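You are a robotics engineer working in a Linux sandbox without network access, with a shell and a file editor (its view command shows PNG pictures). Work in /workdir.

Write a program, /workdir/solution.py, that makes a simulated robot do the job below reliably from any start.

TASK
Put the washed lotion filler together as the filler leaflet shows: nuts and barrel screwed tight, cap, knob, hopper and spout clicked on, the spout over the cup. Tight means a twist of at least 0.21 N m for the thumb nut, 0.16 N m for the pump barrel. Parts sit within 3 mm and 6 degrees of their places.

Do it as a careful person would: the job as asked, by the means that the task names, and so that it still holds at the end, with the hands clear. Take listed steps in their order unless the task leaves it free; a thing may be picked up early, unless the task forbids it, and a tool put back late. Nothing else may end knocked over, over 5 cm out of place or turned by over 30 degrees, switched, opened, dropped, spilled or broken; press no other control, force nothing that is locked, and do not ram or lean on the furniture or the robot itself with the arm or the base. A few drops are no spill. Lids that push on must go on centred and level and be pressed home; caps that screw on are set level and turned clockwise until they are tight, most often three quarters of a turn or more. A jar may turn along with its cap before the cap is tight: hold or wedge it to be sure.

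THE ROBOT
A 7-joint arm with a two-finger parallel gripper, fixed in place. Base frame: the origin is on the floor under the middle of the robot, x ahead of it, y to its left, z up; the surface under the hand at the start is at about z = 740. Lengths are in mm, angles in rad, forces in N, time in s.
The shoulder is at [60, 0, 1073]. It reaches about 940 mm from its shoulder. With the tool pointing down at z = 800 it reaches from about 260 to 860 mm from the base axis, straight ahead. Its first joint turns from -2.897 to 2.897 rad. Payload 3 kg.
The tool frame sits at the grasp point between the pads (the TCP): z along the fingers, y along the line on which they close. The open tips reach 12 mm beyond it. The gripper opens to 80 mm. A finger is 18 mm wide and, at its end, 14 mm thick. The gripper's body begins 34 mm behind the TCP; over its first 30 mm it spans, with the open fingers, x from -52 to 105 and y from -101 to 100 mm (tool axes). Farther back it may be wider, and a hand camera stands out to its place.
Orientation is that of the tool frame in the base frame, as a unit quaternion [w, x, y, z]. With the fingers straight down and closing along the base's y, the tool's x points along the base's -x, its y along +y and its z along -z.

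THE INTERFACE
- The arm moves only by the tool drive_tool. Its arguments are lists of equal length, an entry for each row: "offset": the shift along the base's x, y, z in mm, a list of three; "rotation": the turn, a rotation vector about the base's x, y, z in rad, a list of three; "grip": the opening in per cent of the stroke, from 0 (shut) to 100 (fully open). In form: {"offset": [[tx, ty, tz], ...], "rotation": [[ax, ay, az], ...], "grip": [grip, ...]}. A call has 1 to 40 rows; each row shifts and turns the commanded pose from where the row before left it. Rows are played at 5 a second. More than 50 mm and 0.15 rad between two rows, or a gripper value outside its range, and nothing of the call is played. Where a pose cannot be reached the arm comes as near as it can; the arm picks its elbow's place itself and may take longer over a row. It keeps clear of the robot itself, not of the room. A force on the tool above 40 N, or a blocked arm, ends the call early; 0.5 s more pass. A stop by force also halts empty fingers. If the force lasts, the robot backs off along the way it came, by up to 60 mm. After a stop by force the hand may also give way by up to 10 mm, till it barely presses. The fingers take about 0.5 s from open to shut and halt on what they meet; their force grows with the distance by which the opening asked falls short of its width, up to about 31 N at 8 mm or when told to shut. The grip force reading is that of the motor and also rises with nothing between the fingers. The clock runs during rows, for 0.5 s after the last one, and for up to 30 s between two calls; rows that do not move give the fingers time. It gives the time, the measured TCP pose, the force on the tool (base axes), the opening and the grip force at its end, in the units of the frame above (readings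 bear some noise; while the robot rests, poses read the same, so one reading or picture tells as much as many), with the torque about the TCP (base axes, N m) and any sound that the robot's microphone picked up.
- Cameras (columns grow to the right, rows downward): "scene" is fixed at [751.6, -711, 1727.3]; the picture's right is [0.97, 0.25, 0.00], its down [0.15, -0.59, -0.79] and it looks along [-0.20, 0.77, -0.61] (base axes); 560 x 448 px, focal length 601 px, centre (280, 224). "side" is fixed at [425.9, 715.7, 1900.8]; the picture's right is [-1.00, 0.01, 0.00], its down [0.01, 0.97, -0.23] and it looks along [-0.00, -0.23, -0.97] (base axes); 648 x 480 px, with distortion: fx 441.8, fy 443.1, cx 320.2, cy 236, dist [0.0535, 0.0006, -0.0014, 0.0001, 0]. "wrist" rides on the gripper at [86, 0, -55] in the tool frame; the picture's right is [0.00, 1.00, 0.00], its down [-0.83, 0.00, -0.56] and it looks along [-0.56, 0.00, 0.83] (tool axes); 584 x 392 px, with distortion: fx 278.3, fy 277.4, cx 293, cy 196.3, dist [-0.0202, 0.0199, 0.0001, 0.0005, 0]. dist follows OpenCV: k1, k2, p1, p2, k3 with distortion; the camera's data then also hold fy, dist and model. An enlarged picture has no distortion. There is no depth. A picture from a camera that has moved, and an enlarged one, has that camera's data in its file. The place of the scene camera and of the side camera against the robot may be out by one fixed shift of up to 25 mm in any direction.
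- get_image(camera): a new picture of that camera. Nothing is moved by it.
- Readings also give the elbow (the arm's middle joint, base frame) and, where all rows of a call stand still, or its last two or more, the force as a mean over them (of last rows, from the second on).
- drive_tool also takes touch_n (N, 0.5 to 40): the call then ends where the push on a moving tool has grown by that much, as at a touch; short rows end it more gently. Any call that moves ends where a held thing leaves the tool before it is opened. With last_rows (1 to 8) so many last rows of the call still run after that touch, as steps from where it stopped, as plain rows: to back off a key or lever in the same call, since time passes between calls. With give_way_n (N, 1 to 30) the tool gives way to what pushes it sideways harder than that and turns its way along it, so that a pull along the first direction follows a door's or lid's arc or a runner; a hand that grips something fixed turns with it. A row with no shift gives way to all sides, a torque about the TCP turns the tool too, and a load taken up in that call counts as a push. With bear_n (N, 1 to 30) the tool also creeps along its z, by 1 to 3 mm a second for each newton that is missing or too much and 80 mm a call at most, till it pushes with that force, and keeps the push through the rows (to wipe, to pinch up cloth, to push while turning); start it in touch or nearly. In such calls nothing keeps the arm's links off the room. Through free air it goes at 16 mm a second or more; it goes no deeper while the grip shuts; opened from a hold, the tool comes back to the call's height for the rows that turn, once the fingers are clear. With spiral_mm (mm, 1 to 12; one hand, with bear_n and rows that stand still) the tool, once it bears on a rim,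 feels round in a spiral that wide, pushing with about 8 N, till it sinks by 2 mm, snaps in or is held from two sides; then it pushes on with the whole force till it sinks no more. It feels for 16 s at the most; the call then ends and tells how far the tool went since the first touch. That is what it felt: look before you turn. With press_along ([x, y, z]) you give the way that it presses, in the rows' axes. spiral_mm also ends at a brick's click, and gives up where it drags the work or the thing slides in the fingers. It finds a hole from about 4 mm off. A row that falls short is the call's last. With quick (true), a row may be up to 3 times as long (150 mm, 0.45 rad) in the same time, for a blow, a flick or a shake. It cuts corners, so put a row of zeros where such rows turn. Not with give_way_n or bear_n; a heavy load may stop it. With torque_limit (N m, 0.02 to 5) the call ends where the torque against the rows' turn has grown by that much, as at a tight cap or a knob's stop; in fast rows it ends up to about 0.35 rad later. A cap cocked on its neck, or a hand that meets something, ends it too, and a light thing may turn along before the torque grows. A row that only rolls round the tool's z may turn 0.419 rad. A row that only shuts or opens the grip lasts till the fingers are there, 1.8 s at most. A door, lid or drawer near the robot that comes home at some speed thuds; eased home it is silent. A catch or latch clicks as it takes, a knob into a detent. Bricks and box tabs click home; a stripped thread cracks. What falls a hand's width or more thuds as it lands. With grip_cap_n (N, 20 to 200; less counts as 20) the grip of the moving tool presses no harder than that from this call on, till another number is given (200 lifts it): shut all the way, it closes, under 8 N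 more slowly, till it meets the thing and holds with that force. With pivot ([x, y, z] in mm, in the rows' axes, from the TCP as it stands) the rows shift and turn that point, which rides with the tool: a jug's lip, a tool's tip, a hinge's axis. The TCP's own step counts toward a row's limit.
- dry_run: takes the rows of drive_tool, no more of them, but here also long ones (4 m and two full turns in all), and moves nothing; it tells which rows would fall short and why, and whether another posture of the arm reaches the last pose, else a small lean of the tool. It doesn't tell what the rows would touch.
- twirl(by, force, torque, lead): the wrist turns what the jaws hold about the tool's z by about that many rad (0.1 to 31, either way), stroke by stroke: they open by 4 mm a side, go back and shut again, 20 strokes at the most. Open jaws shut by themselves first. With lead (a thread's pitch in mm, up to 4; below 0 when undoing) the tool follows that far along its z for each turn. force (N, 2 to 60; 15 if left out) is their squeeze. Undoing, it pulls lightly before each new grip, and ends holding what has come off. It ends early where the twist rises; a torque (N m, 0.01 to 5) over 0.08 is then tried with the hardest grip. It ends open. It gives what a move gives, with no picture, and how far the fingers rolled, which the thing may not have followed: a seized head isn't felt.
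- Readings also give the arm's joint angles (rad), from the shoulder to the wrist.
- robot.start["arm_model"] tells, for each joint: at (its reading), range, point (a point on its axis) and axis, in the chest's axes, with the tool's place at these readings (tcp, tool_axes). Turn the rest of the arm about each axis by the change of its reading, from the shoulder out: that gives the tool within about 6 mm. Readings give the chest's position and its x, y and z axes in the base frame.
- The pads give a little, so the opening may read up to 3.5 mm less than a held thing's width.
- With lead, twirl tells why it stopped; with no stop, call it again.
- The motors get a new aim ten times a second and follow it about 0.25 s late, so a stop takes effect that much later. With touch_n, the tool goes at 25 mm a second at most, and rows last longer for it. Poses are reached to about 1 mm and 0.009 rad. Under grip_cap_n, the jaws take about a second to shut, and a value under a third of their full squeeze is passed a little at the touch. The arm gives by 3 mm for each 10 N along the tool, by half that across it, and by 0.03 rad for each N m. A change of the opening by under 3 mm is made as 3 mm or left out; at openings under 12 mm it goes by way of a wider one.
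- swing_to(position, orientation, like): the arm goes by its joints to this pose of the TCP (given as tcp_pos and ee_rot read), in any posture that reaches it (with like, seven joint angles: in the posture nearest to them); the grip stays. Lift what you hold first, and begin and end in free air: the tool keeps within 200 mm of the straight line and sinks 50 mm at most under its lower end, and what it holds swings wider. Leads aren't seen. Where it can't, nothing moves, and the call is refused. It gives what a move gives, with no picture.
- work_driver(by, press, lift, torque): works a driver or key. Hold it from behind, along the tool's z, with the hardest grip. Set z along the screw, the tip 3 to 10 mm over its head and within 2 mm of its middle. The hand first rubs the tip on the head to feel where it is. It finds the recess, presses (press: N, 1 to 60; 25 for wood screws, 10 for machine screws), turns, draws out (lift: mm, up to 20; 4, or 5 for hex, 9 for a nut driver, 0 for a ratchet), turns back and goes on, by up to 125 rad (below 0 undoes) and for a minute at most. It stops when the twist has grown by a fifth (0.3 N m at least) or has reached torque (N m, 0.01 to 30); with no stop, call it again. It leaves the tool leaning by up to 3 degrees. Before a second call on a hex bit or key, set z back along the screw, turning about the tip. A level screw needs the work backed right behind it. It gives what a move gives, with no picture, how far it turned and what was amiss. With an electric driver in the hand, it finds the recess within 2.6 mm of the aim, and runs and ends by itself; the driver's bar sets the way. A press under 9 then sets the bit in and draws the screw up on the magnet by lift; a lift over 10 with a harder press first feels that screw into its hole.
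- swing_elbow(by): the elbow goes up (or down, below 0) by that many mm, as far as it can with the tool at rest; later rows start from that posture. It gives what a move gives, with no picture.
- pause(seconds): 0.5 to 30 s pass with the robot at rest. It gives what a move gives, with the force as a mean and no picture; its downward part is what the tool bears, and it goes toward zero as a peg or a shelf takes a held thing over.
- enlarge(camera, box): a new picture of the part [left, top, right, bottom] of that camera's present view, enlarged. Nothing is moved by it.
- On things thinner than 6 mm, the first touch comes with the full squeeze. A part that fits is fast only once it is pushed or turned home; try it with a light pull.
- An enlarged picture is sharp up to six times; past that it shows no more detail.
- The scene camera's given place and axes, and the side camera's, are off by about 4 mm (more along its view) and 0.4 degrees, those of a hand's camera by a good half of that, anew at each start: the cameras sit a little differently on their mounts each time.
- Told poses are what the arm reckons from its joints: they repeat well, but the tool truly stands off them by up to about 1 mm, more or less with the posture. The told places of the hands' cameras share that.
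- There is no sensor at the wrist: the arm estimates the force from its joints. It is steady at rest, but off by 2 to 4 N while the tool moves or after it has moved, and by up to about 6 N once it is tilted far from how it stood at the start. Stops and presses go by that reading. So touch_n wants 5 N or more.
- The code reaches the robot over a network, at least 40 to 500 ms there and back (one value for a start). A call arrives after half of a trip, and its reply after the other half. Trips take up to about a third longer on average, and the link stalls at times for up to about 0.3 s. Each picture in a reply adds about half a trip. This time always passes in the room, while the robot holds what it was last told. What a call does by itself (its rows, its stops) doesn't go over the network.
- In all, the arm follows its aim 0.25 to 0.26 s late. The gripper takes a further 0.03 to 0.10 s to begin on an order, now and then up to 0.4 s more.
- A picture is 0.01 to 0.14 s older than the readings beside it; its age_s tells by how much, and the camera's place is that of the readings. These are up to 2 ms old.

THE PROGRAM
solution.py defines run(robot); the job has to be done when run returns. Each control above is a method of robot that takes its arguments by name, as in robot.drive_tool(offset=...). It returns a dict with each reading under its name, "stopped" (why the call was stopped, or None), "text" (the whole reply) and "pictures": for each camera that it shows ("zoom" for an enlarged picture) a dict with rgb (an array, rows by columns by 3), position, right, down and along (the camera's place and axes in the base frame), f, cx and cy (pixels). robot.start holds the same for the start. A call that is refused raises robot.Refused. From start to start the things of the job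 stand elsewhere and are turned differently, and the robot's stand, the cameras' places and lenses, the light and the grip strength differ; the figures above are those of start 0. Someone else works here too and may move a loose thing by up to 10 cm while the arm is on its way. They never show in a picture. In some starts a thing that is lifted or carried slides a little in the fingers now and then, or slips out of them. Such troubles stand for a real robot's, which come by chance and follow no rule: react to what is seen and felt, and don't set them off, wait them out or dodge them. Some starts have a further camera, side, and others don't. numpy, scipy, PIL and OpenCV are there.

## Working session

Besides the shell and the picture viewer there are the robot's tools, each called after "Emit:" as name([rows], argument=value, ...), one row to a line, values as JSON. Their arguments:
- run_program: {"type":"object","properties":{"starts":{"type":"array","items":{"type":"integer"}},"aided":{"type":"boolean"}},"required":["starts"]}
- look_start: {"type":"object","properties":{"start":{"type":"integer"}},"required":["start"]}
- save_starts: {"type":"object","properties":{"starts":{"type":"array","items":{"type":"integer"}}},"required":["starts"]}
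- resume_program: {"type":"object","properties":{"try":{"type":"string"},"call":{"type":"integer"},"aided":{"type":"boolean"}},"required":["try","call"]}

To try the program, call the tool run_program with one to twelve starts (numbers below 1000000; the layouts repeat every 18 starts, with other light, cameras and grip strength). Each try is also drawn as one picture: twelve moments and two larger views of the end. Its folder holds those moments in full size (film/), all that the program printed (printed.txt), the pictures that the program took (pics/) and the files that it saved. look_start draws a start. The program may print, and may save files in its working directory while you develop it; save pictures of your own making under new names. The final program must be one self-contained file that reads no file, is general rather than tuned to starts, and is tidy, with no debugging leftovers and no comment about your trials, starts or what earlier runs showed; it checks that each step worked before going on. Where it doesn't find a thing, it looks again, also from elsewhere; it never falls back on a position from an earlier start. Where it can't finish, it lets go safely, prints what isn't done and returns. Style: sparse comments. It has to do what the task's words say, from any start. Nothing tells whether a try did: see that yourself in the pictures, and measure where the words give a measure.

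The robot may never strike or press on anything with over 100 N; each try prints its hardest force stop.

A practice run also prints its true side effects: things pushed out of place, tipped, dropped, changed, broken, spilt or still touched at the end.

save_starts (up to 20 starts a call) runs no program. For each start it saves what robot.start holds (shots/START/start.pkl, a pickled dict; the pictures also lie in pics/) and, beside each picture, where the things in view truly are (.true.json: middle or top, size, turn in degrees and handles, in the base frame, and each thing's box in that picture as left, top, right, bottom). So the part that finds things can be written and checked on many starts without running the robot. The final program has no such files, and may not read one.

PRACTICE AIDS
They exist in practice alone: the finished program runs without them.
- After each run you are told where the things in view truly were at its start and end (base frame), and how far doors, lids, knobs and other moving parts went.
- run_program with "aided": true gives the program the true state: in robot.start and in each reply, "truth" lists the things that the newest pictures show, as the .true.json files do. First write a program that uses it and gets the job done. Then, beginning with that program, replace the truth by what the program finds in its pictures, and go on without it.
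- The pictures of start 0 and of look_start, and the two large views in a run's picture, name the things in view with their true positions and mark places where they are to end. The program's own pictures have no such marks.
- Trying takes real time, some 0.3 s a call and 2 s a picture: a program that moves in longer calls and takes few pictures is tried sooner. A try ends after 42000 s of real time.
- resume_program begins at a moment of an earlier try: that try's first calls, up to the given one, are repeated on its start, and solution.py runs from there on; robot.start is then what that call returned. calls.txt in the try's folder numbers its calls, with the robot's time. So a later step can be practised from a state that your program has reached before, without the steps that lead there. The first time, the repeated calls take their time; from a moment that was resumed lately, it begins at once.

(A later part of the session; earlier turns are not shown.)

```bash
cd /workdir && cat src/40_arm.py src/50_scene.py
```

```text
# ---------------------------------------------------------------- the arm

FLIP = np.diag([-1.0, 1.0, -1.0])


def camera_pose(picture):
    axes = np.array([picture["right"], picture["down"], picture["along"]], float).T
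    return pose(picture["position"], Rotation.from_matrix(axes).as_matrix())


class Chain:
    """The arm's kinematics, for many poses at once."""

    def __init__(self, start):
        model = start["arm_model"]
        chest = pose(start["chest position"], np.array(start["chest axes"], float).T)
        self.at, self.range = np.array(model["at"]), np.array(model["range"])
        self.point = apply(chest, model["point"])
        self.axis = unit(model["axis"]) @ chest[:3, :3].T
        self.tool = chest @ pose(model["tcp"], Rotation.from_matrix(np.array(model["tool_axes"]).T).as_matrix())

    def forward(self, q):
        """Tool poses, and a point and the direction of each joint's axis."""
        R, p = np.tile(np.eye(3), (len(q), 1, 1)), np.zeros((len(q), 3))
        points, axes = [], []
        for k in range(7):
            points.append(R @ self.point[k] + p)
            axes.append(R @ self.axis[k])
            R = R @ rot((q[:, k:k + 1] - self.at[k]) * self.axis[k])
            p = points[-1] - R @ self.point[k]
        T = np.tile(np.eye(4), (len(q), 1, 1))
        T[:, :3, :3], T[:, :3, 3] = R, p
        return T @ self.tool, np.stack(points, 1), np.stack(axes, 1)

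    def azimuth(self, T):
        return np.arctan2(T[..., 1, 3] - self.point[0, 1], T[..., 0, 3] - self.point[0, 0])

    def stretch(self, tools):
        """How far the wrist is from the shoulder, at the least."""
        axis = tools[..., :3, 2]
        back = self.point[0] - tools[..., :3, 3] + 207 * axis
        return np.hypot(np.sum(back * axis, axis=-1), np.linalg.norm(np.cross(back, axis), axis=-1) - 88)

    def draw_in(self, tools, stretch):
        """Shift the tool poses towards the robot until the arm is stretched no further than that."""
        for _ in range(4):
            tools[:, :3, 3] -= unit(tools[:, :3, 3] * [1, 1, 0]) * np.maximum(self.stretch(tools) - stretch, 0)[:, None]
        return tools

    def solve(self, goals):
        """Joint angles with the elbow up, and how far each posture is from its limits (< 0: no reach)."""
        azimuth = self.azimuth(goals)
        middle = self.range[6].mean()
        q = np.tile([0, 0.5, 0, 1.8, 0, 0.85, 0], (len(goals), 1))
        q[:, 0] = azimuth
        q[:, 6] = middle + wrap(azimuth - np.arctan2(-goals[:, 0, 1], goals[:, 1, 1]) - middle)
        low, high = self.range.T + [[0, 0, 0, 0.4, 0, 0, -1], [0, 0, 0, 0, 0, 0, 1]]
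        for step in range(30):
            T, points, axes = self.forward(q)
            miss = np.c_[(goals[:, :3, 3] - T[:, :3, 3]) / 400, rotvec(goals[:, :3, :3] @ T[:, :3, :3].swapaxes(1, 2))]
            J = np.concatenate([np.cross(axes, T[:, None, :3, 3] - points) / 400, axes], 2).swapaxes(1, 2)
            back = J.swapaxes(1, 2) @ np.linalg.inv(J @ J.swapaxes(1, 2) + (3e-3 if step < 20 else 2e-4) * np.eye(6))
            wish = np.zeros_like(q)
            if step < 20:
                wish[:, 2], wish[:, 4] = -0.3 * q[:, 2], -0.06 * q[:, 4]
            dq = wish + (back @ (miss - (J @ wish[..., None])[..., 0])[..., None])[..., 0]
            dq /= np.maximum(np.abs(dq).max(axis=1, keepdims=True) / 0.3, 1)
            q = np.clip(q + dq, low, high)
        room = np.minimum(q - self.range[:, 0], self.range[:, 1] - q)
        room[:, 3] = np.minimum(room[:, 3], q[:, 3] - 0.62)
        return q, np.where(np.linalg.norm(miss, axis=1) < 0.006, room.min(axis=1), -1.0)

    def links(self, q):
        """The wrist and forearm as capsules: two ends and a radius."""
        _, points, axes = self.forward(q)
        wrist, side, fore = points[:, 5], axes[:, 5], axes[:, 4]
        neck = points[:, 6] + axes[:, 6] * np.sum((wrist - points[:, 6]) * axes[:, 6], axis=1, keepdims=True)
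        return [(wrist - 8 * side, wrist + 80 * side, 57), (wrist, neck, 54), (wrist, wrist - 384 * fore, 60),
                (wrist + 80 * side, wrist + 45 * side - 200 * fore, 50)]

    def angles(self, T, q):
        """Yaw, pitch and roll of the tool, the yaw unwound as the wrist joint is."""
        a = Rotation.from_matrix(T[:3, :3] @ FLIP).as_euler("ZYX")
        near = self.azimuth(T) - q[6]
        a[0] = near + wrap(a[0] - near)
        return a


class Arm:
    def __init__(self, robot):
        self.robot, self.reading = robot, robot.start
        self.chain = Chain(robot.start)
        picture = robot.start["pictures"]["wrist"]
        self.told = inv(pose(robot.start["tcp_pos"], self.chain.tool[:3, :3])) @ camera_pose(picture)
        self.mount = self.told.copy()
        self.lens = View(picture, None, self.mount, 0.0)
        self.asked = min(float(self.reading["opening"]), 80.0)
        self.bias = np.zeros(3)
        self.aim = self.tool
        self.snaps = self.pops = 0

    @property
    def tool(self):
        w, x, y, z = self.reading["ee_rot"]
        return pose(self.bias + self.reading["tcp_pos"], Rotation.from_quat([x, y, z, w]).as_matrix())

    @property
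    def joints(self):
        return np.array(self.reading["joint angles"], float)

    @property
    def opening(self):
        return float(self.reading["opening"])

    @property
    def force(self):
        return np.array(self.reading.get("mean force", self.reading["ft_force"]), float)

    @property
    def clicks(self):
        """How many parts were heard to snap on and not to pop off again."""
        return self.snaps - self.pops

    @property
    def astray(self):
        """How far the wrist and the forearm are from where the usual posture has them."""
        links = self.chain.links(np.array([self.joints, self.chain.solve(self.tool[None])[0][0]]))
        return max(np.linalg.norm(ends[0] - ends[1]) for ends in links[3][:2])

    def call(self, name, **arguments):
        try:
            self.reading = getattr(self.robot, name)(**arguments)
        except self.robot.Refused as why:
            raise Failed(f"the robot refused {name}: {why}")
        heard = str(self.reading.get("heard"))
        self.snaps, self.pops = self.snaps + heard.count("snap"), self.pops + heard.count("pop")
        if name != "drive_tool":
            self.aim = self.tool
        return self.reading["stopped"] or ("out of reach" if "out of reach" in self.reading["text"] else None)

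    def rows(self, shifts, turns=None, rest=0, **options):
        """Play rows of shifts and turns, then rest rows; tells why it stopped early, if it did."""
        shifts = np.reshape(np.asarray(shifts, float), (-1, 3))
        turns = np.zeros_like(shifts) if turns is None else np.asarray(turns, float)
        padded = [np.vstack([part, np.zeros((rest, 3))]) for part in (shifts, turns)]
        for k in range(0, len(padded[0]), 40):
            offset, rotation = (part[k:k + 40].tolist() for part in padded)
            stopped = self.call("drive_tool", offset=offset, rotation=rotation, grip=[self.asked / 0.8] * len(offset), **options)
            if stopped:
                break
        self.reckon(shifts, turns, stopped)
        return stopped

    def reckon(self, shifts, turns, stopped):
        """Keep track of the commanded pose, from which the tool strays by its dead band and its give."""
        tool = self.tool
        if not stopped:
            for shift, turn in zip(shifts, turns):
                self.aim = shifted(turned(self.aim, turn), shift)
        elif "measured one" in stopped or "reach" in stopped or np.abs(turns).sum() > 1e-6 or not shifts.any():
            self.aim = tool
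        else:
            way = unit(shifts.sum(axis=0))
            self.aim = shifted(self.aim, way * ((tool[:3, 3] - self.aim[:3, 3]) @ way))
        log('   lag', self.miss(self.aim)[0], self.miss(self.aim)[1] * 1000, 'after', shifts[-1:], turns[-1:] * 1000) if LAG else 0  #dev

    def follow(self, path, speed=200.0, rest=1, **options):
        """Move through tool poses, starting and ending gently."""
        poses = np.array([self.aim] + list(path))
        turn = rotvec(poses[1:, :3, :3] @ poses[:-1, :3, :3].swapaxes(1, 2))
        shift = np.diff(poses[:, :3, 3], axis=0)
        cost = np.maximum(np.linalg.norm(shift, axis=1) / (speed / 5), np.linalg.norm(turn, axis=1) / 0.13) + 1e-6
        total = np.r_[0, np.cumsum(cost)]
        pace = np.ones(int(np.ceil(total[-1])) + 1 if total[-1] > 0.3 else 1)
        pace[[0, -1]] = 0.5
        marks = np.r_[0, np.cumsum(pace)] / pace.sum() * total[-1]
        k = np.clip(np.searchsorted(total, marks) - 1, 0, len(cost) - 1)
        share = ((marks - total[k]) / cost[k])[:, None]
        places, axes = poses[k, :3, 3] + share * shift[k], rot(share * turn[k]) @ poses[k, :3, :3]
        return self.rows(np.diff(places, axis=0), rotvec(axes[1:] @ axes[:-1].swapaxes(1, 2)), rest, **options)

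    def miss(self, goal):
        tool = self.tool
        return goal[:3, 3] - tool[:3, 3], rotvec(goal[:3, :3] @ tool[:3, :3].T)

    def trim(self, goal, way=-EZ, idle=EZ):
        """Arrive along way and about the axis idle, so that the dead band leaves little error across them."""
        for _ in range(3):
            near = shifted(turned(goal, idle * 0.027), -way * 4)
            shift, turn = near[:3, 3] - self.aim[:3, 3], rotvec(near[:3, :3] @ self.aim[:3, :3].T)
            n = int(max(np.linalg.norm(shift) / 15, np.linalg.norm(turn) / 0.08)) + 1
            self.rows([shift / n] * n + [way * 2] * 2, [turn / n] * n + [idle * -0.0135] * 2, rest=1)
            shift, turn = self.miss(goal)
            shift, turn = shift - way * (shift @ way), turn - idle * (turn @ idle)
            log('  trim', shift, turn * 1000)  #dev
            if np.linalg.norm(shift) < 0.55 and np.linalg.norm(turn) < 0.005:
                break
            self.aim = shifted(turned(self.aim, -0.5 * turn), -0.5 * shift)

    def lower(self, distance, touch, way=-EZ, step=5.0):
        """Go straight on; tells whether something was touched."""
        n = int(np.ceil(distance / step))
        return n > 0 and bool(self.rows([way * distance / n] * n, touch_n=touch))

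    def unload(self):
        """Take the commanded pose back to the tool, so that it presses on nothing."""
        self.rows([-self.miss(self.aim)[0] / 2] * 2, rest=2)

    def grip(self, width):
        self.asked = float(np.clip(width, 0, 80))
        self.rows([], rest=4)

    def preview(self, tool):
        """The geometry of the view that the wrist camera would have at a tool pose."""
        view = copy.copy(self.lens)
        view.tool, view.mount, view.opening = tool, self.mount, self.opening
        return view

    def picture(self, points=None, box=None):
        """An enlarged wrist picture that holds the given points. Its camera data also true up the tool's place."""
        if box is None:
            frame = self.lens.size
            pixels = np.clip(self.preview(self.tool).project(points), 0, frame)
            low, high = pixels.min(axis=0), pixels.max(axis=0)
            size = frame * np.clip(((high - low + 12) / frame).max(), 0.17, 1.0)
            low = np.clip((low + high - size) / 2, 0, frame - size)
            box = np.r_[low, low + size]
        picture = self.robot.enlarge(camera="wrist", box=[int(b) for b in box])["pictures"]["zoom"]
        view = View(picture, camera_pose(picture) @ inv(self.told), self.mount, self.opening)
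        keep_view(view, picture)  #dev
        drift = view.tool[:3, 3] - self.tool[:3, 3]
        self.bias, self.aim = self.bias + drift, shifted(self.aim, drift)
        return view
# ---------------------------------------------------------------- what is where

def kind_of(name):
    return name.split()[0]


def shape_of(name):
    return SHAPES[kind_of(name)]


def facing(views, point):
    """The three views that have the point nearest to their middle."""
    return sorted(views, key=lambda view: np.linalg.norm(view.project(point) - view.size / 2))[:3]


def knurl_down(T, view):
    """The pose of a lying barrel, turned end for end if its grey knurl is not at the bottom."""
    front = bearing(apply(inv(T), view.camera[:3, 3]))
    side = np.array([19 * heading(front + a) for a in np.linspace(-0.7, 0.7, 7)])[:, None]
    ends = [sample(view.light, view.project(apply(T, side + EZ * np.linspace(h, h + 9, 7)[:, None]))) for h in (3, 83)]
    bottom, top = (np.median(end[..., 2] / end[..., 0]) for end in ends)
    return T @ pose(EZ * 95, FLIP) if top > bottom else T


class Scene:
    """Where the parts are, on what those sit that are built in, and where those that are missed were last."""

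    def __init__(self):
        self.places, self.built, self.last = {}, {}, {}
        self.fence = np.zeros((0, 3))

    def others(self, *skip):
        return [(shape_of(name), T) for name, T in self.places.items() if name not in skip]

    def cloud(self, names):
        return np.vstack([np.zeros((0, 3))] + [apply(self.places[n], shape_of(n).skin) for n in names if n in self.places])

    @property
    def stack(self):
        return [name for name in STRIPS if name in self.built]

    def floor(self, points):
        """The height of the table, tray, base plate or stack under each point."""
        height = np.full(np.shape(points)[:-1], TABLE)
        tops = [("tray 1", (145, 160), TRAY), ("tray 2", (145, 160), TRAY), ("base", (125, 75), TABLE + PLATE)]
        for name, half, top in tops + [(name, (115, 25), TABLE + STRIPS[name][1]) for name in self.stack[-1:]]:
            if name in self.places:
                height = np.where(np.all(np.abs(apply(inv(self.places[name]), points)[..., :2]) < half, axis=-1), top, height)
        return height

    def build_in(self, name, seat, height):
        self.built[name], self.places[name] = (seat.target, shifted(seat.local, EZ * height)), seat.at(self, height)

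    def move_base(self, T):
        self.places["base"] = T
        for name, (target, local) in self.built.items():
            self.places[name] = self.places[target] @ local

    def follow_trays(self):
        """Keep the rack and the rails on their trays."""
        trays = [self.places.setdefault(name, self.last.get(name)) for name in FIXTURES[:2]]
        for name in FIXTURES[2:]:
            self.places[name] = min((turned(T, EZ * turn) for T in trays for turn in (0, np.pi)),
                                    key=lambda T: np.linalg.norm((T - self.places[name]) * [100, 100, 0, 1]))

    def follow_base(self, views):
        """Move the base and what is built on it if the views show that it was pushed; tells how well it fits."""
        old, whole = self.places["base"], Shape().add(SHAPES["base"], np.zeros(3))
        for name in self.stack:
            whole.add(SHAPES[name], np.array([0, ROW_Y, STRIPS[name][0]]))
        others, views = self.others("base", *self.stack, *FIXTURES), facing(views, old[:3, 3])
        score = judge(whole, old, views, others).score
        fit = max((fit_shape(whole, old, views, (5, 5, 0.3, 0, 0, 0.03), others, (*wide, 3, 1.5, 0.8, 0.5))
                   for wide in ((), (9, 5))), key=lambda fit: fit.score)
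        log('  base', f'{score:.2f} -> {fit.score:.2f}', (inv(old) @ fit.T)[:3, 3], f'{np.degrees(bearing((inv(old) @ fit.T)[:3, 0])):.2f}')  #dev
        if fit.score > max(score + 0.06, 0.6):
            self.move_base(fit.T)
        return max(score, fit.score)

    def locate(self, name, T, views, sag=0.3):
        """Fit a loose part: as resting on what is under it, unless it fits better propped up."""
        kind, shape = kind_of(name), shape_of(name)
        middle = apply(T, shape.balance)
        others = [(s, at) for s, at in self.others(name, "rails") if np.linalg.norm(at[:2, 3] - middle[:2]) < 300]
        views = [view for view in facing(views, middle) if view.inside(view.project(middle), -100)]
        reach = (5, 3, 1.5, 0.8, 0.5)
        if kind == "barrel" and abs(T[2, 2]) < 0.5 and views:
            T = knurl_down(T, views[0])
        if kind in ("base", "tray"):
            return fit_shape(shape, shifted(T, EZ * (TABLE - T[2, 3])), views, (5, 5, 0.3, 0, 0, 0.05), others, reach)
        if apply(T, shape.skin)[:, 2].min() > TABLE + PLATE + 8:
            return fit_shape(shape, T, views, (1.5, 1.5, 1.5, 0.05, 0.05, 0.1), others, reach, centre=T[:3, 3])
        floors = [self.floor(middle)] + [TRAY + 8] * (kind in ("gasket", "cover"))
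        fits = [fit_shape(shape, shape.rested(T, floor), views, (5, 5, sag, 0, 0, 0.05), others, reach) for floor in floors]
        best = max(fits, key=lambda fit: fit.score)
        starts = [T] + [turned(best.T, heading(a) * 0.3, middle) for a in np.arange(4) * np.pi / 2
                        if 0.35 < best.score < 0.8 and kind not in STRIPS]
        free = max((fit_shape(shape, at, views, (5, 5, 3, 0.15, 0.15, 0.05), others, reach, hop=4.0 * (at is T and best.score > 0.35))
                    for at in starts), key=lambda fit: fit.score)
        skin = apply(free.T, shape.skin)
        return free if free.score > best.score + 0.04 and (skin[:, 2] - self.floor(skin)).min() > -3.5 else best

    def identify(self, name, T, views):
        """The best fit of a part about the middle that it has at T, whichever side is up."""
        kind, shape = kind_of(name), shape_of(name)
        middle, lowest = apply(T, shape.middle), apply(T, shape.skin)[:, 2].min()
        others = [(s, at) for s, at in self.others(name, "rails") if np.linalg.norm(at[:2, 3] - middle[:2]) < 200]
        starts = [T]
        for tip in (0,) if kind in STRIPS else (-3, 0, 3) if kind == "spout" else range(7):
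            for yaw in range(1 if SYMMETRY[kind] > 2 and tip % 6 == 0 else 12):
                at = turned(pose(middle - shape.middle), rotvec(rot(EZ * yaw * np.pi / 6) @ rot(EY * tip * np.pi / 6)), middle)
                starts.append(shifted(at, EZ * (lowest - apply(at, shape.skin)[:, 2].min())))
        rough = [fit_shape(shape, at, views, (6, 6, 4, 0.15, 0.15, 0.2), others, (8, 5, 3, 1.5)) for at in starts]
        rough = rough[:2] + sorted(rough[2:], key=lambda fit: -fit.score)[:4]
        fits = [self.locate(name, at, views, sag=1.5) for at in [T] + [fit.T for fit in rough]]
        log('   identify', *[f'{np.arccos(np.clip(fit.T[2, 2], -1, 1)):.2f}:{fit.score:.2f}' for fit in fits])  #dev
        for fit in fits:
            fit.score *= min(0.6 + fit.seen, 1)
        return max(fits, key=lambda fit: fit.score + (fit.T[2, 2] > 0.9) * (0.2 if fit.score > 0.8 else 0.04))

    def overlaps(self, name, T):
        """Whether a part at T would share its room with something that is already known."""
        shape = shape_of(name)
        if kind_of(name) == "tray":
            return self.floor(T[:3, 3]) > TABLE
        if np.any(np.linalg.norm(self.fence - apply(T, shape.middle), axis=1) < 27):
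            return True
        for other, at in self.places.items():
            if other not in FIXTURES and np.linalg.norm(at[:2, 3] - T[:2, 3]) < 250:
                for a, b, between in ((shape, shape_of(other), inv(at) @ T), (shape_of(other), shape, inv(T) @ at)):
                    if np.mean(b.distance(apply(between, a.middle + 0.75 * (a.skin[::3] - a.middle))) < 0) > 0.2:
                        return True
        return False

    def search(self, name, pictures, usual):
        """The scores and poses of the matches for a part among the known ones, the best first."""
        kind, shape, matches = kind_of(name), shape_of(name), [(0.0, None)]
        levels = [TRAY + 4 * (kind in STRIPS)] + [TABLE + STRIPS[top][1] for top in self.stack[-1:]]
        for pattern, level in itertools.product(patterns(kind, usual), [TABLE] if kind in ("base", "tray") else levels):
            peaks = []
            for T, tinted, promise in itertools.islice(pattern.peaks(pictures, level), 12):
                lift = (self.floor(apply(T, shape.balance)) - level) * (level > TABLE)
                if abs(lift) < 12 and not self.overlaps(name, shifted(T, EZ * lift)):
                    peaks.append((shifted(T, EZ * max(lift, 0)), tinted, promise))
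            for T, tinted, promise in peaks[:3]:
                if promise < 0.6 * matches[0][0]:
                    break
                fit = self.locate(name, T, [picture.view for picture in pictures])
                away = np.linalg.norm((T - self.last.get(name, T))[:2, 3])
                score = fit.score * min(tinted + 0.15, 1) * min(0.5 + fit.seen, 1) * np.interp(away, (200, 600), (1, 0.72))
                log('     try', name, show(fit.T), f'{fit.score:.2f} {tinted:.2f} {fit.seen:.2f}') if VERBOSE else 0  #dev
                if not self.overlaps(name, fit.T):
                    matches = sorted(matches + [(score - 0.06 * (not usual), fit.T)], key=lambda match: -match[0])
        return matches

    def find(self, names, views):
        """Search the views for the named parts; tells for each the poses that are worth a closer look."""
        pictures, leads = [Features(view) for view in views], {}
        self.last.update({name: self.places.pop(name) for name in names if name in self.places})
        for name in names:
            score, T = self.search(name, pictures, usual=True)[0]
            if score > 0.7:
                self.places[name], leads[name] = T, [T]
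        for name in [name for name in names if name not in leads]:
            matches = sorted(self.search(name, pictures, True) + self.search(name, pictures, False), key=lambda match: -match[0])
            leads[name] = [T for score, T in matches if score > 0.3]
            if matches[0][0] > 0.5:
                self.places[name] = matches[0][1]
            log('  doubtful', name, *[f'{score:.2f} {show(T)} |' for score, T in matches[:3] if T is not None])  #dev
        return leads

    def furnish(self):
        """Add what is fixed to the trays, and a fence before the things that stand behind them."""
        trays = [self.places[name] for name in FIXTURES[:2]]
        strips = self.cloud(STRIPS).mean(axis=0)
        trays.sort(key=lambda T: np.linalg.norm(T[:3, 3] - strips))
        middle, along = (trays[0][:3, 3] + trays[1][:3, 3]) / 2, unit((trays[1][:3, 3] - trays[0][:3, 3]) * [1, 1, 0])
        out = np.cross(EZ, along) * np.sign(np.cross(EZ, along) @ middle)
        self.places["rails"] = trays[0]
        self.places["rack"] = turned(trays[1], EZ * np.pi * (trays[1][:3, 1] @ out < 0))
        boards = [(s, 270 + 0.3 * h, h) for s in range(-700, 701, 20) for h in range(0, 340, 20)]
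        basket = itertools.product(range(0, 221, 20), range(180, 281, 20), (30, 50, 70))
        cloth = itertools.product(range(-180, 0, 20), range(220, 281, 20), (20, 40))
        self.fence = middle + np.array([*boards, *basket, *cloth]) @ [along, out, EZ]

    def visible(self, points, eye, skip):
        """The share of the points that an eye sees past the other parts."""
        hidden = np.zeros(len(points), bool)
        for shape, T in self.others(*skip, *FIXTURES):
            if np.linalg.norm(T[:2, 3] - points[0, :2]) < 260:
                hidden |= shape.hides(apply(inv(T), points), apply(inv(T), eye))
        return 1 - hidden.mean()

    def free_spots(self, name, radius):
        """Up to three places on the trays, within easy reach, where a part can be put down."""
        spots = np.array([apply(self.places[tray], [x, y, 5]) for tray in FIXTURES[:2]
                          for x in range(-105, 106, 15) for y in range(-120, 121, 15)])
        points = self.cloud(other for other in self.places if other != name)
        clear, open_air = (cKDTree(p[:, :2]).query(spots[:, :2])[0] for p in (points, points[points[:, 2] > TRAY + 35]))
        merit = 3 * np.minimum(clear, radius + 15) + 0.5 * np.minimum(open_air, 220)
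        merit -= 0.5 * np.maximum(np.abs(np.linalg.norm(spots[:, :2], axis=1) - 580) - 70, 0)
        chosen = []
        for k in np.argsort(-merit):
            if len(chosen) < 3 and clear[k] > radius + 3 and all(np.linalg.norm(spots[k] - spot) > 90 for spot in chosen):
                chosen.append(spots[k])
        return chosen
```

```bash
cd /workdir && cat src/60_plan.py
```

```text
# ---------------------------------------------------------------- room to move

ROOMY = 25.0


class Boxes:
    def __init__(self, rows):
        low, high = (np.array([row[k] for row in rows], float) for k in (0, 1))
        middle, half = (low + high) / 2, (high - low) / 2
        axes = rot([EY * (row[2] if len(row) > 2 else 0.0) for row in rows]).swapaxes(1, 2)
        signs = np.array(list(itertools.product((-1, 1), repeat=3)))
        self.corners = (middle[:, None] + (signs * half[:, None]) @ axes).reshape(-1, 3)
        self.low, self.high = self.corners.min(axis=0)[:, None] - ROOMY, self.corners.max(axis=0)[:, None] + ROOMY
        self.axes, self.middle, self.half = axes, axes @ middle[..., None], half[..., None]

    def distance(self, points, T=np.eye(4)):
        """The least distance of the points from the boxes laid at the pose T, up to ROOMY."""
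        local = T[:3, :3].T @ points.T - (T[:3, 3] @ T[:3, :3])[:, None]
        local = local[:, np.all((local > self.low) & (local < self.high), axis=0)]
        d = np.abs(self.axes @ local - self.middle) - self.half
        return float((np.sqrt((np.maximum(d, 0) ** 2).sum(axis=1)) + np.minimum(d.max(axis=1), 0)).min(initial=ROOMY))


HAND_BOXES = Boxes(HAND)


def least(values, need):
    """The least of the values, or minus infinity as soon as one is less than is needed."""
    lowest = ROOMY
    for value in values:
        if value < need:
            return -np.inf
        lowest = min(lowest, value)
    return lowest


@functools.lru_cache(None)
def finger_boxes(opening, solid=False):
    """Both fingers at an opening; if solid, with the gap between them filled."""
    rows = [((a[0], 0 if solid else a[1] + opening / 2, a[2]), (b[0], b[1] + opening / 2, b[2])) for a, b in FINGER]
    return Boxes(rows + [((a[0], -b[1], a[2]), (b[0], -a[1], b[2])) for a, b in rows])


# ---------------------------------------------------------------- holds

TOP_LEANS = (0, -0.2, 0.2, -0.33, 0.33, -0.46, 0.46, -0.6, 0.6)
SIDE_LEANS = (0.72, 0.82, 0.95, 1.1, 1.3, 1.57, 1.85, 2.2, 2.4, 2.65)
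# For holds from the top: the width between the pads, and the heights of the grasp point, the best first.
TOP = {"block": (50, 22, 28), "valve": (12, 32.5), "gasket": (50, 9), "cover": (28.2, 24.8), "nut": (29.4, 15, 19.5),
       "barrel": (38, 86, 95), "piston": (10, 128), "cap": (45, 18, 21), "collar": (24, 18), "knob": (32, 21, 25.5),
       "cup": (52, 22, 25), "hopper": (58, 102, 110), "lid": (18, 28)}
# The same for holds from the side, and for those by a rim.
SIDE = {"valve": (12, 21), "nut": (29.4, 11, 8), "barrel": (38, 62, 45, 78, 28), "piston": (10, 40, 70), "cap": (45, 9, 6, 12),
        "collar": (24, 8, 5, 11), "knob": (32, 17.5, 14), "cup": (52, 11, 7, 15), "hopper": (58, 70, 88, 54), "lid": (18, 22),
        "spout": (24, 19)}
RIM = {"valve": (22.6, 4.5), "lid": (59, 8.5)}
TUBE = pose(EZ * 62.1, rot(EX * np.pi / 2))
# How much wider than a part the fingers may open beside it, and the merit of that.
PLAY = ((12, 1.0), (7, 0.7), (4.5, 0.4))


class Hold:
    """The tool's pose in a part's frame, the width between the pads there, and the openings to come and go with."""

    def __init__(self, T, width, openings, merit):
        self.T, self.width, self.openings, self.merit = T, width, openings, merit
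        self.can_press = np.linalg.norm(T[:2, 3]) < 15


class Grasp:
    """A hold as it is taken at one place: with the part's turn about its axis, and with one opening."""

    def __init__(self, hold, spin, opening):
        self.hold, self.spin, self.opening = hold, spin, opening


def fitting(kind, width, tools, merit):
    """Holds at those of the tool poses that the hand can take without meeting the part itself."""
    found = []
    for T in tools:
        skin = apply(inv(T), SHAPES[kind].skin)
        swept = np.vstack([skin + EZ * back for back in range(0, 61, 12)])
        openings = [(width + play, share) for play, share in PLAY if finger_boxes(width + play).distance(swept) > 1.5]
        if openings and HAND_BOXES.distance(swept) > 3 and finger_boxes(width).distance(skin) > -1.5:
            found.append(Hold(T, width, openings, merit))
    return found


def top_holds(kind, along=0.0, merit=1.0):
    width, *heights = (50, 13) if kind == "cover" and along else TOP[kind]
    found = []
    for rank, height in enumerate(heights):
        tools = [pose([along, 0, height - 12 + 12 * np.cos(lean) + 9 * abs(np.sin(lean))], fingers_down(spin, lean))
                 for lean in TOP_LEANS for spin in ((0, np.pi) if kind == "cover" else (0,))]
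        found += fitting(kind, width, tools, merit * 0.6 ** rank)
    return found


def from_side(height, back, spins, leans):
    """Tool poses at a round bar along z, the camera on either side."""
    return [backed(pose(EZ * height, fingers_down(spin + turn, side * lean)), back)
            for spin in spins for lean in leans for side, turn in ((1, 0), (-1, np.pi))]


@functools.lru_cache(None)
def holds(kind):
    """All the ways to hold a part, but for turns that leave it looking the same; straight from the top first."""
    found = top_holds(kind) if kind in TOP else []
    for along in {"block": (-18, 18), "gasket": (-25, 25, -45, 45, -65, 65)}.get(kind, ()):
        found += top_holds(kind, along, 0.65 - abs(along) / 200)
    spins = 0.1 + np.r_[np.arange(12) * np.pi / 6, -0.2, np.pi - 0.2] if kind == "spout" else (0,)
    for table, merit in ((SIDE, 0.9), (RIM, 0.5)):
        width, *heights = table.get(kind, (0,))
        for rank, height in enumerate(heights):
            for back, share in ((6, 1.0), (8, 0.6)) if width < 35 else ((0, 1.0), (6, 0.7)):
                found += fitting(kind, width, from_side(height, back, spins, SIDE_LEANS), (merit - 0.1 * rank) * share)
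    for along, merit in ((20, 0.5), (32, 0.5), (50, 0.4)) if kind == "spout" else ():
        above = from_side(along, -3, -np.pi / 2 + np.array([0, -0.3, 0.3]), np.pi / 2 + np.r_[TOP_LEANS, -0.8, 0.8])
        flat = from_side(along, 7, (0, np.pi), np.pi / 2 + np.array([-0.4, -0.1, 0.2]))
        found += fitting(kind, 9, TUBE @ np.array(above), merit) + fitting(kind, 9, TUBE @ np.array(flat), 0.6 * merit)
    return found


def spins_of(kind, T):
    """The turns about its own axis that leave a part looking the same; the first has its y level."""
    count = SYMMETRY[kind]
    first = np.arctan2(T[2, 1], T[2, 0]) if count > 2 else 0.0
    return np.array([pose(R=rot(EZ * (first + 2 * np.pi * k / count))) for k in range(count)])


def ease(tools):
    """From 1 for fingers straight down to 0 for poses that put the hand into the table."""
    tilt = np.arccos(np.clip(-tools[..., 2, 2], -1, 1))
    lowest = (tools[..., 2, :3] @ HAND_BOXES.corners.T).min(axis=-1) + tools[..., 2, 3]
    return (1 - 0.45 * tilt) * (1 - 0.6 * np.abs(tools[..., 2, 1])) * (tilt < 1.4) * (lowest > TABLE + 6)


class Site:
    """A place where a part is taken or left.

    The part enters it at the height rise and is let go at the height rest: once it touches, or else
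    in the air if it is to fall. The pose is in the frame of the target, if there is one. Where the
    part is to be pressed on, it is best held near its axis. If need be, the fingers may brush what
    lies beside a part that is taken. Where the part topples, the plan ends at the cost still to go.
    """

    def __init__(self, local, target=None, rise=10.0, rest=0.0, fall=False, press=False, brush=False, to_go=np.inf):
        self.local, self.target, self.rise, self.rest = local, target, rise, rest
        self.fall, self.press, self.brush, self.to_go = fall, press, brush, to_go

    def at(self, scene, height=0.0):
        return shifted(scene.places[self.target] @ self.local if self.target else self.local, EZ * height)


class Planner:
    """Chooses holds and ways that have room."""

    def __init__(self, arm, scene):
        self.arm, self.chain, self.scene = arm, arm.chain, scene
        self.shunned = []

    def points(self, skip, near):
        """Points on everything but the named parts, and those of them that the hand can meet at the given places."""
        points = np.vstack([self.scene.cloud(name for name in self.scene.places if name not in skip), self.scene.fence])
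        return points, points[np.all((points > near.min(axis=0) - 220) & (points < near.max(axis=0) + 220), axis=1)]

    def hand_room(self, tool, close, known, load=None):
        """The clearance of the hand and its load; it counts threefold from what is known exactly."""
        room = min(HAND_BOXES.distance(close, tool), 3 * HAND_BOXES.distance(known, tool),
                   apply(tool, HAND_BOXES.corners)[:, 2].min() - TRAY)
        if load is not None:
            shape, T = load[0], tool @ load[1]
            inner = apply(inv(T), np.vstack([close, known]))
            inner = inner[np.all(np.abs(inner - shape.middle) < np.ptp(shape.skin, axis=0) / 2 + ROOMY, axis=1)]
            room = min(room, shape.distance(inner).min() if len(inner) else ROOMY, apply(T, shape.skin)[:, 2].min() - TRAY)
        return room

    def finger_room(self, tool, points, fingers):
        tips = apply(tool, fingers.corners)
        return min(fingers.distance(points, tool), 3 * (tips[:, 2] - self.scene.floor(tips)).min())

    def arm_room(self, joints, points):
        """The clearance of the wrist and forearm in each posture."""
        room = np.full(len(joints), ROOMY)
        for starts, ends, radius in self.chain.links(joints):
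            lowest = np.minimum(starts[:, 2], ends[:, 2]) - radius - 4
            room = np.minimum(room, lowest - TRAY - 4)
            tall = points[points[:, 2] > lowest.min(initial=9999) - ROOMY].T
            for k, (a, b) in enumerate(zip(starts, ends) if tall.size else ()):
                d = tall - a[:, None]
                d -= np.outer(b - a, np.clip((b - a) @ d / max((b - a) @ (b - a), 1e-6), 0, 1))
                room[k] = min(room[k], np.sqrt((d * d).sum(axis=0).min()) - radius - 4)
        return room

    def rate(self, tools, openings, skip=(), target=None, rises=(), backs=(), watch=None, load=None, brush=False, need=3,
             widths=None):
        """The merit of each tool pose with the poses above and behind it that lead there (0 if it won't do), and its opening.

        Each pose has a list of openings to choose from, with their merits, and may have a width that the fingers shut to.
        """
        tools = np.array(tools)
        merit, opened = ease(tools) * (self.chain.stretch(tools) < 720), np.zeros(len(tools))
        points, close = self.points((*skip, target), tools[:, :3, 3])
        known, ways, rooms = self.scene.cloud([target]), {}, {}
        around = np.vstack([close, known])
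        around = around[np.all((around > tools[:, :3, 3].min(axis=0) - 150) & (around < tools[:, :3, 3].max(axis=0) + 150), axis=1)]
        for k in np.flatnonzero(merit):
            way = [tools[k]] + [shifted(tools[k], EZ * d) for d in rises] + [backed(tools[k], d) for d in backs]
            rooms[k] = least((self.hand_room(tool, close, known, load) for tool in way), need)
            best = 0.0
            for opening, share in openings[k] if rooms[k] > 0 else ():
                if share > best:
                    room = least((self.finger_room(tool, around, finger_boxes(round(opening))) for tool in way), -2 if brush else 0.8)
                    share *= np.interp(room, (-2.1, -2, 0.7, 0.8, 4), (0, 0.03, 0.12, 0.36, 1))
                    best, opened[k] = max((best, opened[k]), (share, opening))
            merit[k] *= best
            if best:
                ways[k] = np.array(way)
            if best and widths:
                merit[k] *= np.interp(finger_boxes(round(widths[k])).distance(around, tools[k]), (-2, 0), (0.03, 1))
        if not ways:
            return merit, opened
        joints, reach = self.chain.solve(np.concatenate(list(ways.values())))
        for (k, way), q, slack in zip(ways.items(), np.split(joints, len(ways)), reach.reshape(len(ways), -1).min(axis=1)):
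            room = min(rooms[k], self.arm_room(q, np.vstack([points, known])).min()) if slack > 0 else 0
            merit[k] *= (room >= 3) * min(room / 15, 1) * min(0.3 + 2 * slack, 1) * (1 - 0.02 * abs(q[0, 6]))
            if watch is not None and merit[k]:
                merit[k] *= 0.3 + 0.7 * self.scene.visible(watch, (way[-1] @ self.arm.mount)[:3, 3], skip)
            for bad in self.shunned:
                between = inv(bad) @ way
                if np.linalg.norm(between[:, :3, 3], axis=1).min() < 15 and np.linalg.norm(rotvec(between[0, :3, :3])) < 0.35:
                    merit[k] *= 0.4
        return merit, opened

    def merits(self, tools, opening, *args, **options):
        return self.rate(tools, [[(opening, 1.0)]] * len(tools), *args, **options)[0] if tools else np.zeros(0)

    def regrade(self, name, grasp):
        """The merit of a grasp on a part as it now lies."""
        tool = self.scene.places[name] @ grasp.spin @ grasp.hold.T
        return self.merits([tool], grasp.opening, [name], backs=(25,), brush=True, widths=[grasp.hold.width])[0]

    def grade(self, name, site, options):
        """The merit and the best grasp for each of the holds at a site."""
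        T = site.at(self.scene, site.rest)
        spins = spins_of(kind_of(name), T)
        merit, opened = (a.reshape(len(options), -1) for a in self.rate(
            np.concatenate([T @ spins @ hold.T for hold in options]), [hold.openings for hold in options for _ in spins],
            [name], site.target, (site.rise - site.rest + 20,), (25, 50, 75), apply(T, shape_of(name).edges[::5, :3]),
            brush=site.brush, widths=[hold.width for hold in options for _ in spins]))
        merit[[site.press and not hold.can_press for hold in options]] *= 0.3
        return merit.max(axis=1), [Grasp(hold, spins[k], row[k]) for hold, k, row in zip(options, merit.argmax(axis=1), opened)]

    def stopovers(self, name, seat):
        """Sites where a part can be left for a new hold; a fallen one may be left at a tilt to topple towards upright."""
        kind, shape, now, sites = kind_of(name), shape_of(name), tilt_of(self.scene.places[name]), []

        def spread(T, **options):
            radius = np.linalg.norm(apply(T, shape.skin)[:, :2], axis=1).max() + 10 * bool(options)
            return [Site(pose(spot, rot(EZ * k * np.pi / 6)) @ T, **options)
                    for spot in self.scene.free_spots(name, radius) for k in range(1 if abs(T[2, 2]) > 0.99 else 12)]

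        for pattern in () if kind in STRIPS else patterns(kind, True) + patterns(kind, False):
            tilt = tilt_of(pattern.rest)
            if tilt < max(2.6, now + 0.3) and (tilt > 0.3 or kind != "spout"):
                sites += spread(pattern.rest)
        for tilt in (0.35, 0.55, 0.7, 0.95, 1.65, 1.85) if seat and kind not in STRIPS and len(patterns(kind, True)) == 1 else ():
            T = turned(pose(-shape.middle), EY * tilt, np.zeros(3))
            after = tilt_of(shape.rested(T, 0.0))
            if after < now - 0.7:
                T = shifted(T, -EZ * apply(T, shape.skin)[:, 2].min())
                sites += spread(T, rest=4.0, fall=True, to_go=8 + 12 * after + 10 * abs(tilt - after))
        if kind == "spout" and seat:
            sites += [Site(turned(seat.local, EZ * k * np.pi / 6), seat.target, seat.rise, seat.rest + 2, fall=True)
                      for k in range(-1, 8)]
        return sites

    def next_move(self, name, seat):
        """The next move of a part towards its seat, or without a seat to any free place, and the merit of the whole way.

        The cheapest chain of sites is taken with hopeful merits, which are checked until all on it are true ones.
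        """
        kind, options = kind_of(name), holds(kind_of(name))
        sites = [Site(self.scene.places[name], rise=15.0, brush=True)] + [seat] * bool(seat) + self.stopovers(name, seat)
        to_go = np.array([0.0 if site is seat else site.to_go if seat or not k else 3 - 3 * site.local[2, 2]
                          for k, site in enumerate(sites)])
        tools, worth = np.array([hold.T for hold in options]), np.array([hold.merit for hold in options])
        places = [site.at(self.scene, site.rest) for site in sites]
        merit = np.array([ease(T @ spins_of(kind, T)[:, None] @ tools).max(axis=0) for T in places])
        merit[1:] *= 0.75
        links, grasps = np.array([(worth * row * merit).max(axis=1) for row in merit]), {}
        while True:
            cost = np.where(to_go[:, None] < np.inf, np.inf, 4 + 1 / np.maximum(links, 1e-9))
            totals = [to_go]
            for _ in range(4):
                totals.append(np.minimum((cost + totals[-1]).min(axis=1), totals[-1]))
            if totals[-1][0] > 250:
                log('plan', name, 'merit 0.00 seat None')  #dev
                return 0.0, None
            chain = [0]
            for total in totals[-2::-1]:
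                if len(chain) == 1 or to_go[chain[-1]] == np.inf:
                    chain.append(int(np.argmin(cost[chain[-1]] + total)))
            legs = [(a, b, np.argsort(-worth * merit[a] * merit[b], kind="stable")) for a, b in zip(chain, chain[1:])]
            unsure = [(site, order) for a, b, order in legs for site in (a, b) if (site, order[0]) not in grasps]
            if not unsure:
                break
            site, order = min(unsure, key=lambda pair: pair[0])
            batch = [k for k in order[:12] if (site, k) not in grasps][:4 if SYMMETRY[kind] > 2 else 12]
            merit[site, batch], found = self.grade(name, sites[site], [options[k] for k in batch])
            grasps.update(zip(((site, k) for k in batch), found))
            links[site] = links[:, site] = (worth * merit[site] * merit).max(axis=1)
        goal, k = chain[1], legs[0][2][0]
        log('plan', name, f'merit {1 / (totals[-1][0] - 4):.2f}', 'seat' if sites[goal] is seat else f'via {sites[goal].target} ' + show(places[goal]), (options[k].T[:3, 3], round(float(np.arccos(-options[k].T[2, 2])), 2), [float(grasps[s, k].opening - options[k].width) for s in (0, goal)], [round(float(links[a, b]), 2) for a, b, _ in legs]))  #dev
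        return 1 / (totals[-1][0] - 4), (grasps[0, k], sites[goal], grasps[goal, k])

    def obstacles(self, name, site, movable):
        """The fewest of the movable parts that keep the hand from a good hold on a part at a site."""
        T, options = site.at(self.scene, site.rest), holds(kind_of(name))
        spins = spins_of(kind_of(name), T)
        tools = np.concatenate([T @ spins @ hold.T for hold in options])
        chosen = np.argsort(-ease(tools) * np.repeat([hold.merit for hold in options], len(spins)))[:120]
        openings = [options[k // len(spins)].openings for k in chosen]
        near = [other for other in movable if other != name and np.linalg.norm(self.scene.places[other][:2, 3] - T[:2, 3]) < 260]
        free, *singly = (self.rate(tools[chosen], openings, {name, *near} - {kept}, site.target, backs=(25, 50, 75))[0]
                         for kept in [None] + near)
        blocks = np.reshape(singly, (len(near), len(chosen))) < 0.45 * free
        return list(itertools.compress(near, blocks[:, np.argmax(free * 0.3 ** blocks.sum(axis=0))]))

    def route(self, goal, opening, load):
        """The lowest way to the goal that has room, in three legs: up, across and down."""
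        chain, start, fingers = self.chain, self.arm.tool, finger_boxes(round(opening), True)
        first, last = chain.angles(start, self.arm.joints), chain.angles(goal, chain.solve(goal[None])[0][0])
        a, b = start[:3, 3], goal[:3, 3]
        span = np.linalg.norm((b - a)[:2])
        t = np.linspace(0, 1, int(max(span / 15, np.abs(last - first).max() / 0.1)) + 3)[:, None]
        bulge = np.abs(np.sin(np.pi * t)) ** 0.6
        line = (a + t * (b - a)) * [1, 1, 0]
        radius = np.linalg.norm(line, axis=1, keepdims=True)
        stretch = max(700, chain.stretch(start), chain.stretch(goal))
        points, _ = self.points((), line)

        def clear(way, need):
            rooms = (min(self.hand_room(tool, points, points[:0], load), self.finger_room(tool, points, fingers)) for tool in way)
            return least(rooms, need) > 0

        lowest = max(min(a[2], b[2]), TABLE + 165 if load is None and span > 60 else 0)
        for height in np.arange(lowest, max(lowest + 1, 1200), 20):
            tops = np.maximum([a[2], b[2]], height)
            up, down = (np.array([shifted(T, EZ * d) for d in np.linspace(0, top - T[2, 3], int((top - T[2, 3]) / 20 + 1.95))])
                        for T, top in zip((start, goal), tops))
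            up, down = chain.draw_in(up, stretch), chain.draw_in(down, stretch)
            aside = [tool for leg in (up, down) for tool in leg if np.linalg.norm(tool[:2, 3] - leg[0, :2, 3]) > 3]
            for upright, pull in ((0, 0), (0, 40), (1, 0), (1, 50), (1, 120)) if clear(aside, 3) else ():
                way = np.tile(np.eye(4), (len(t), 1, 1))
                way[:, :3, 3] = unit(line) * np.maximum(radius - pull * bulge, min(radius[0], radius[-1], 430))
                way[:, 2, 3] = np.linspace(*tops, len(t))
                angles = first + t * (last - first)
                azimuth = chain.azimuth(way)[:, None]
                angles[:, :1] += azimuth - azimuth[0] - t * (azimuth[-1] - azimuth[0])
                angles[:, 1:] *= 1 - upright * bulge
                way[:, :3, :3] = Rotation.from_euler("ZYX", angles).as_matrix() @ FLIP
                joints, reach = chain.solve(chain.draw_in(way, stretch))
                if reach[1:].min() > -0.06 and np.abs(np.diff(joints, axis=0)).max() < 0.45:
                    if clear(way, 17) and self.arm_room(joints, points).min() > 17:
                        return up[1:], way[1:], down[-2::-1]
                    break
        raise Failed("there is no way with room")
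```

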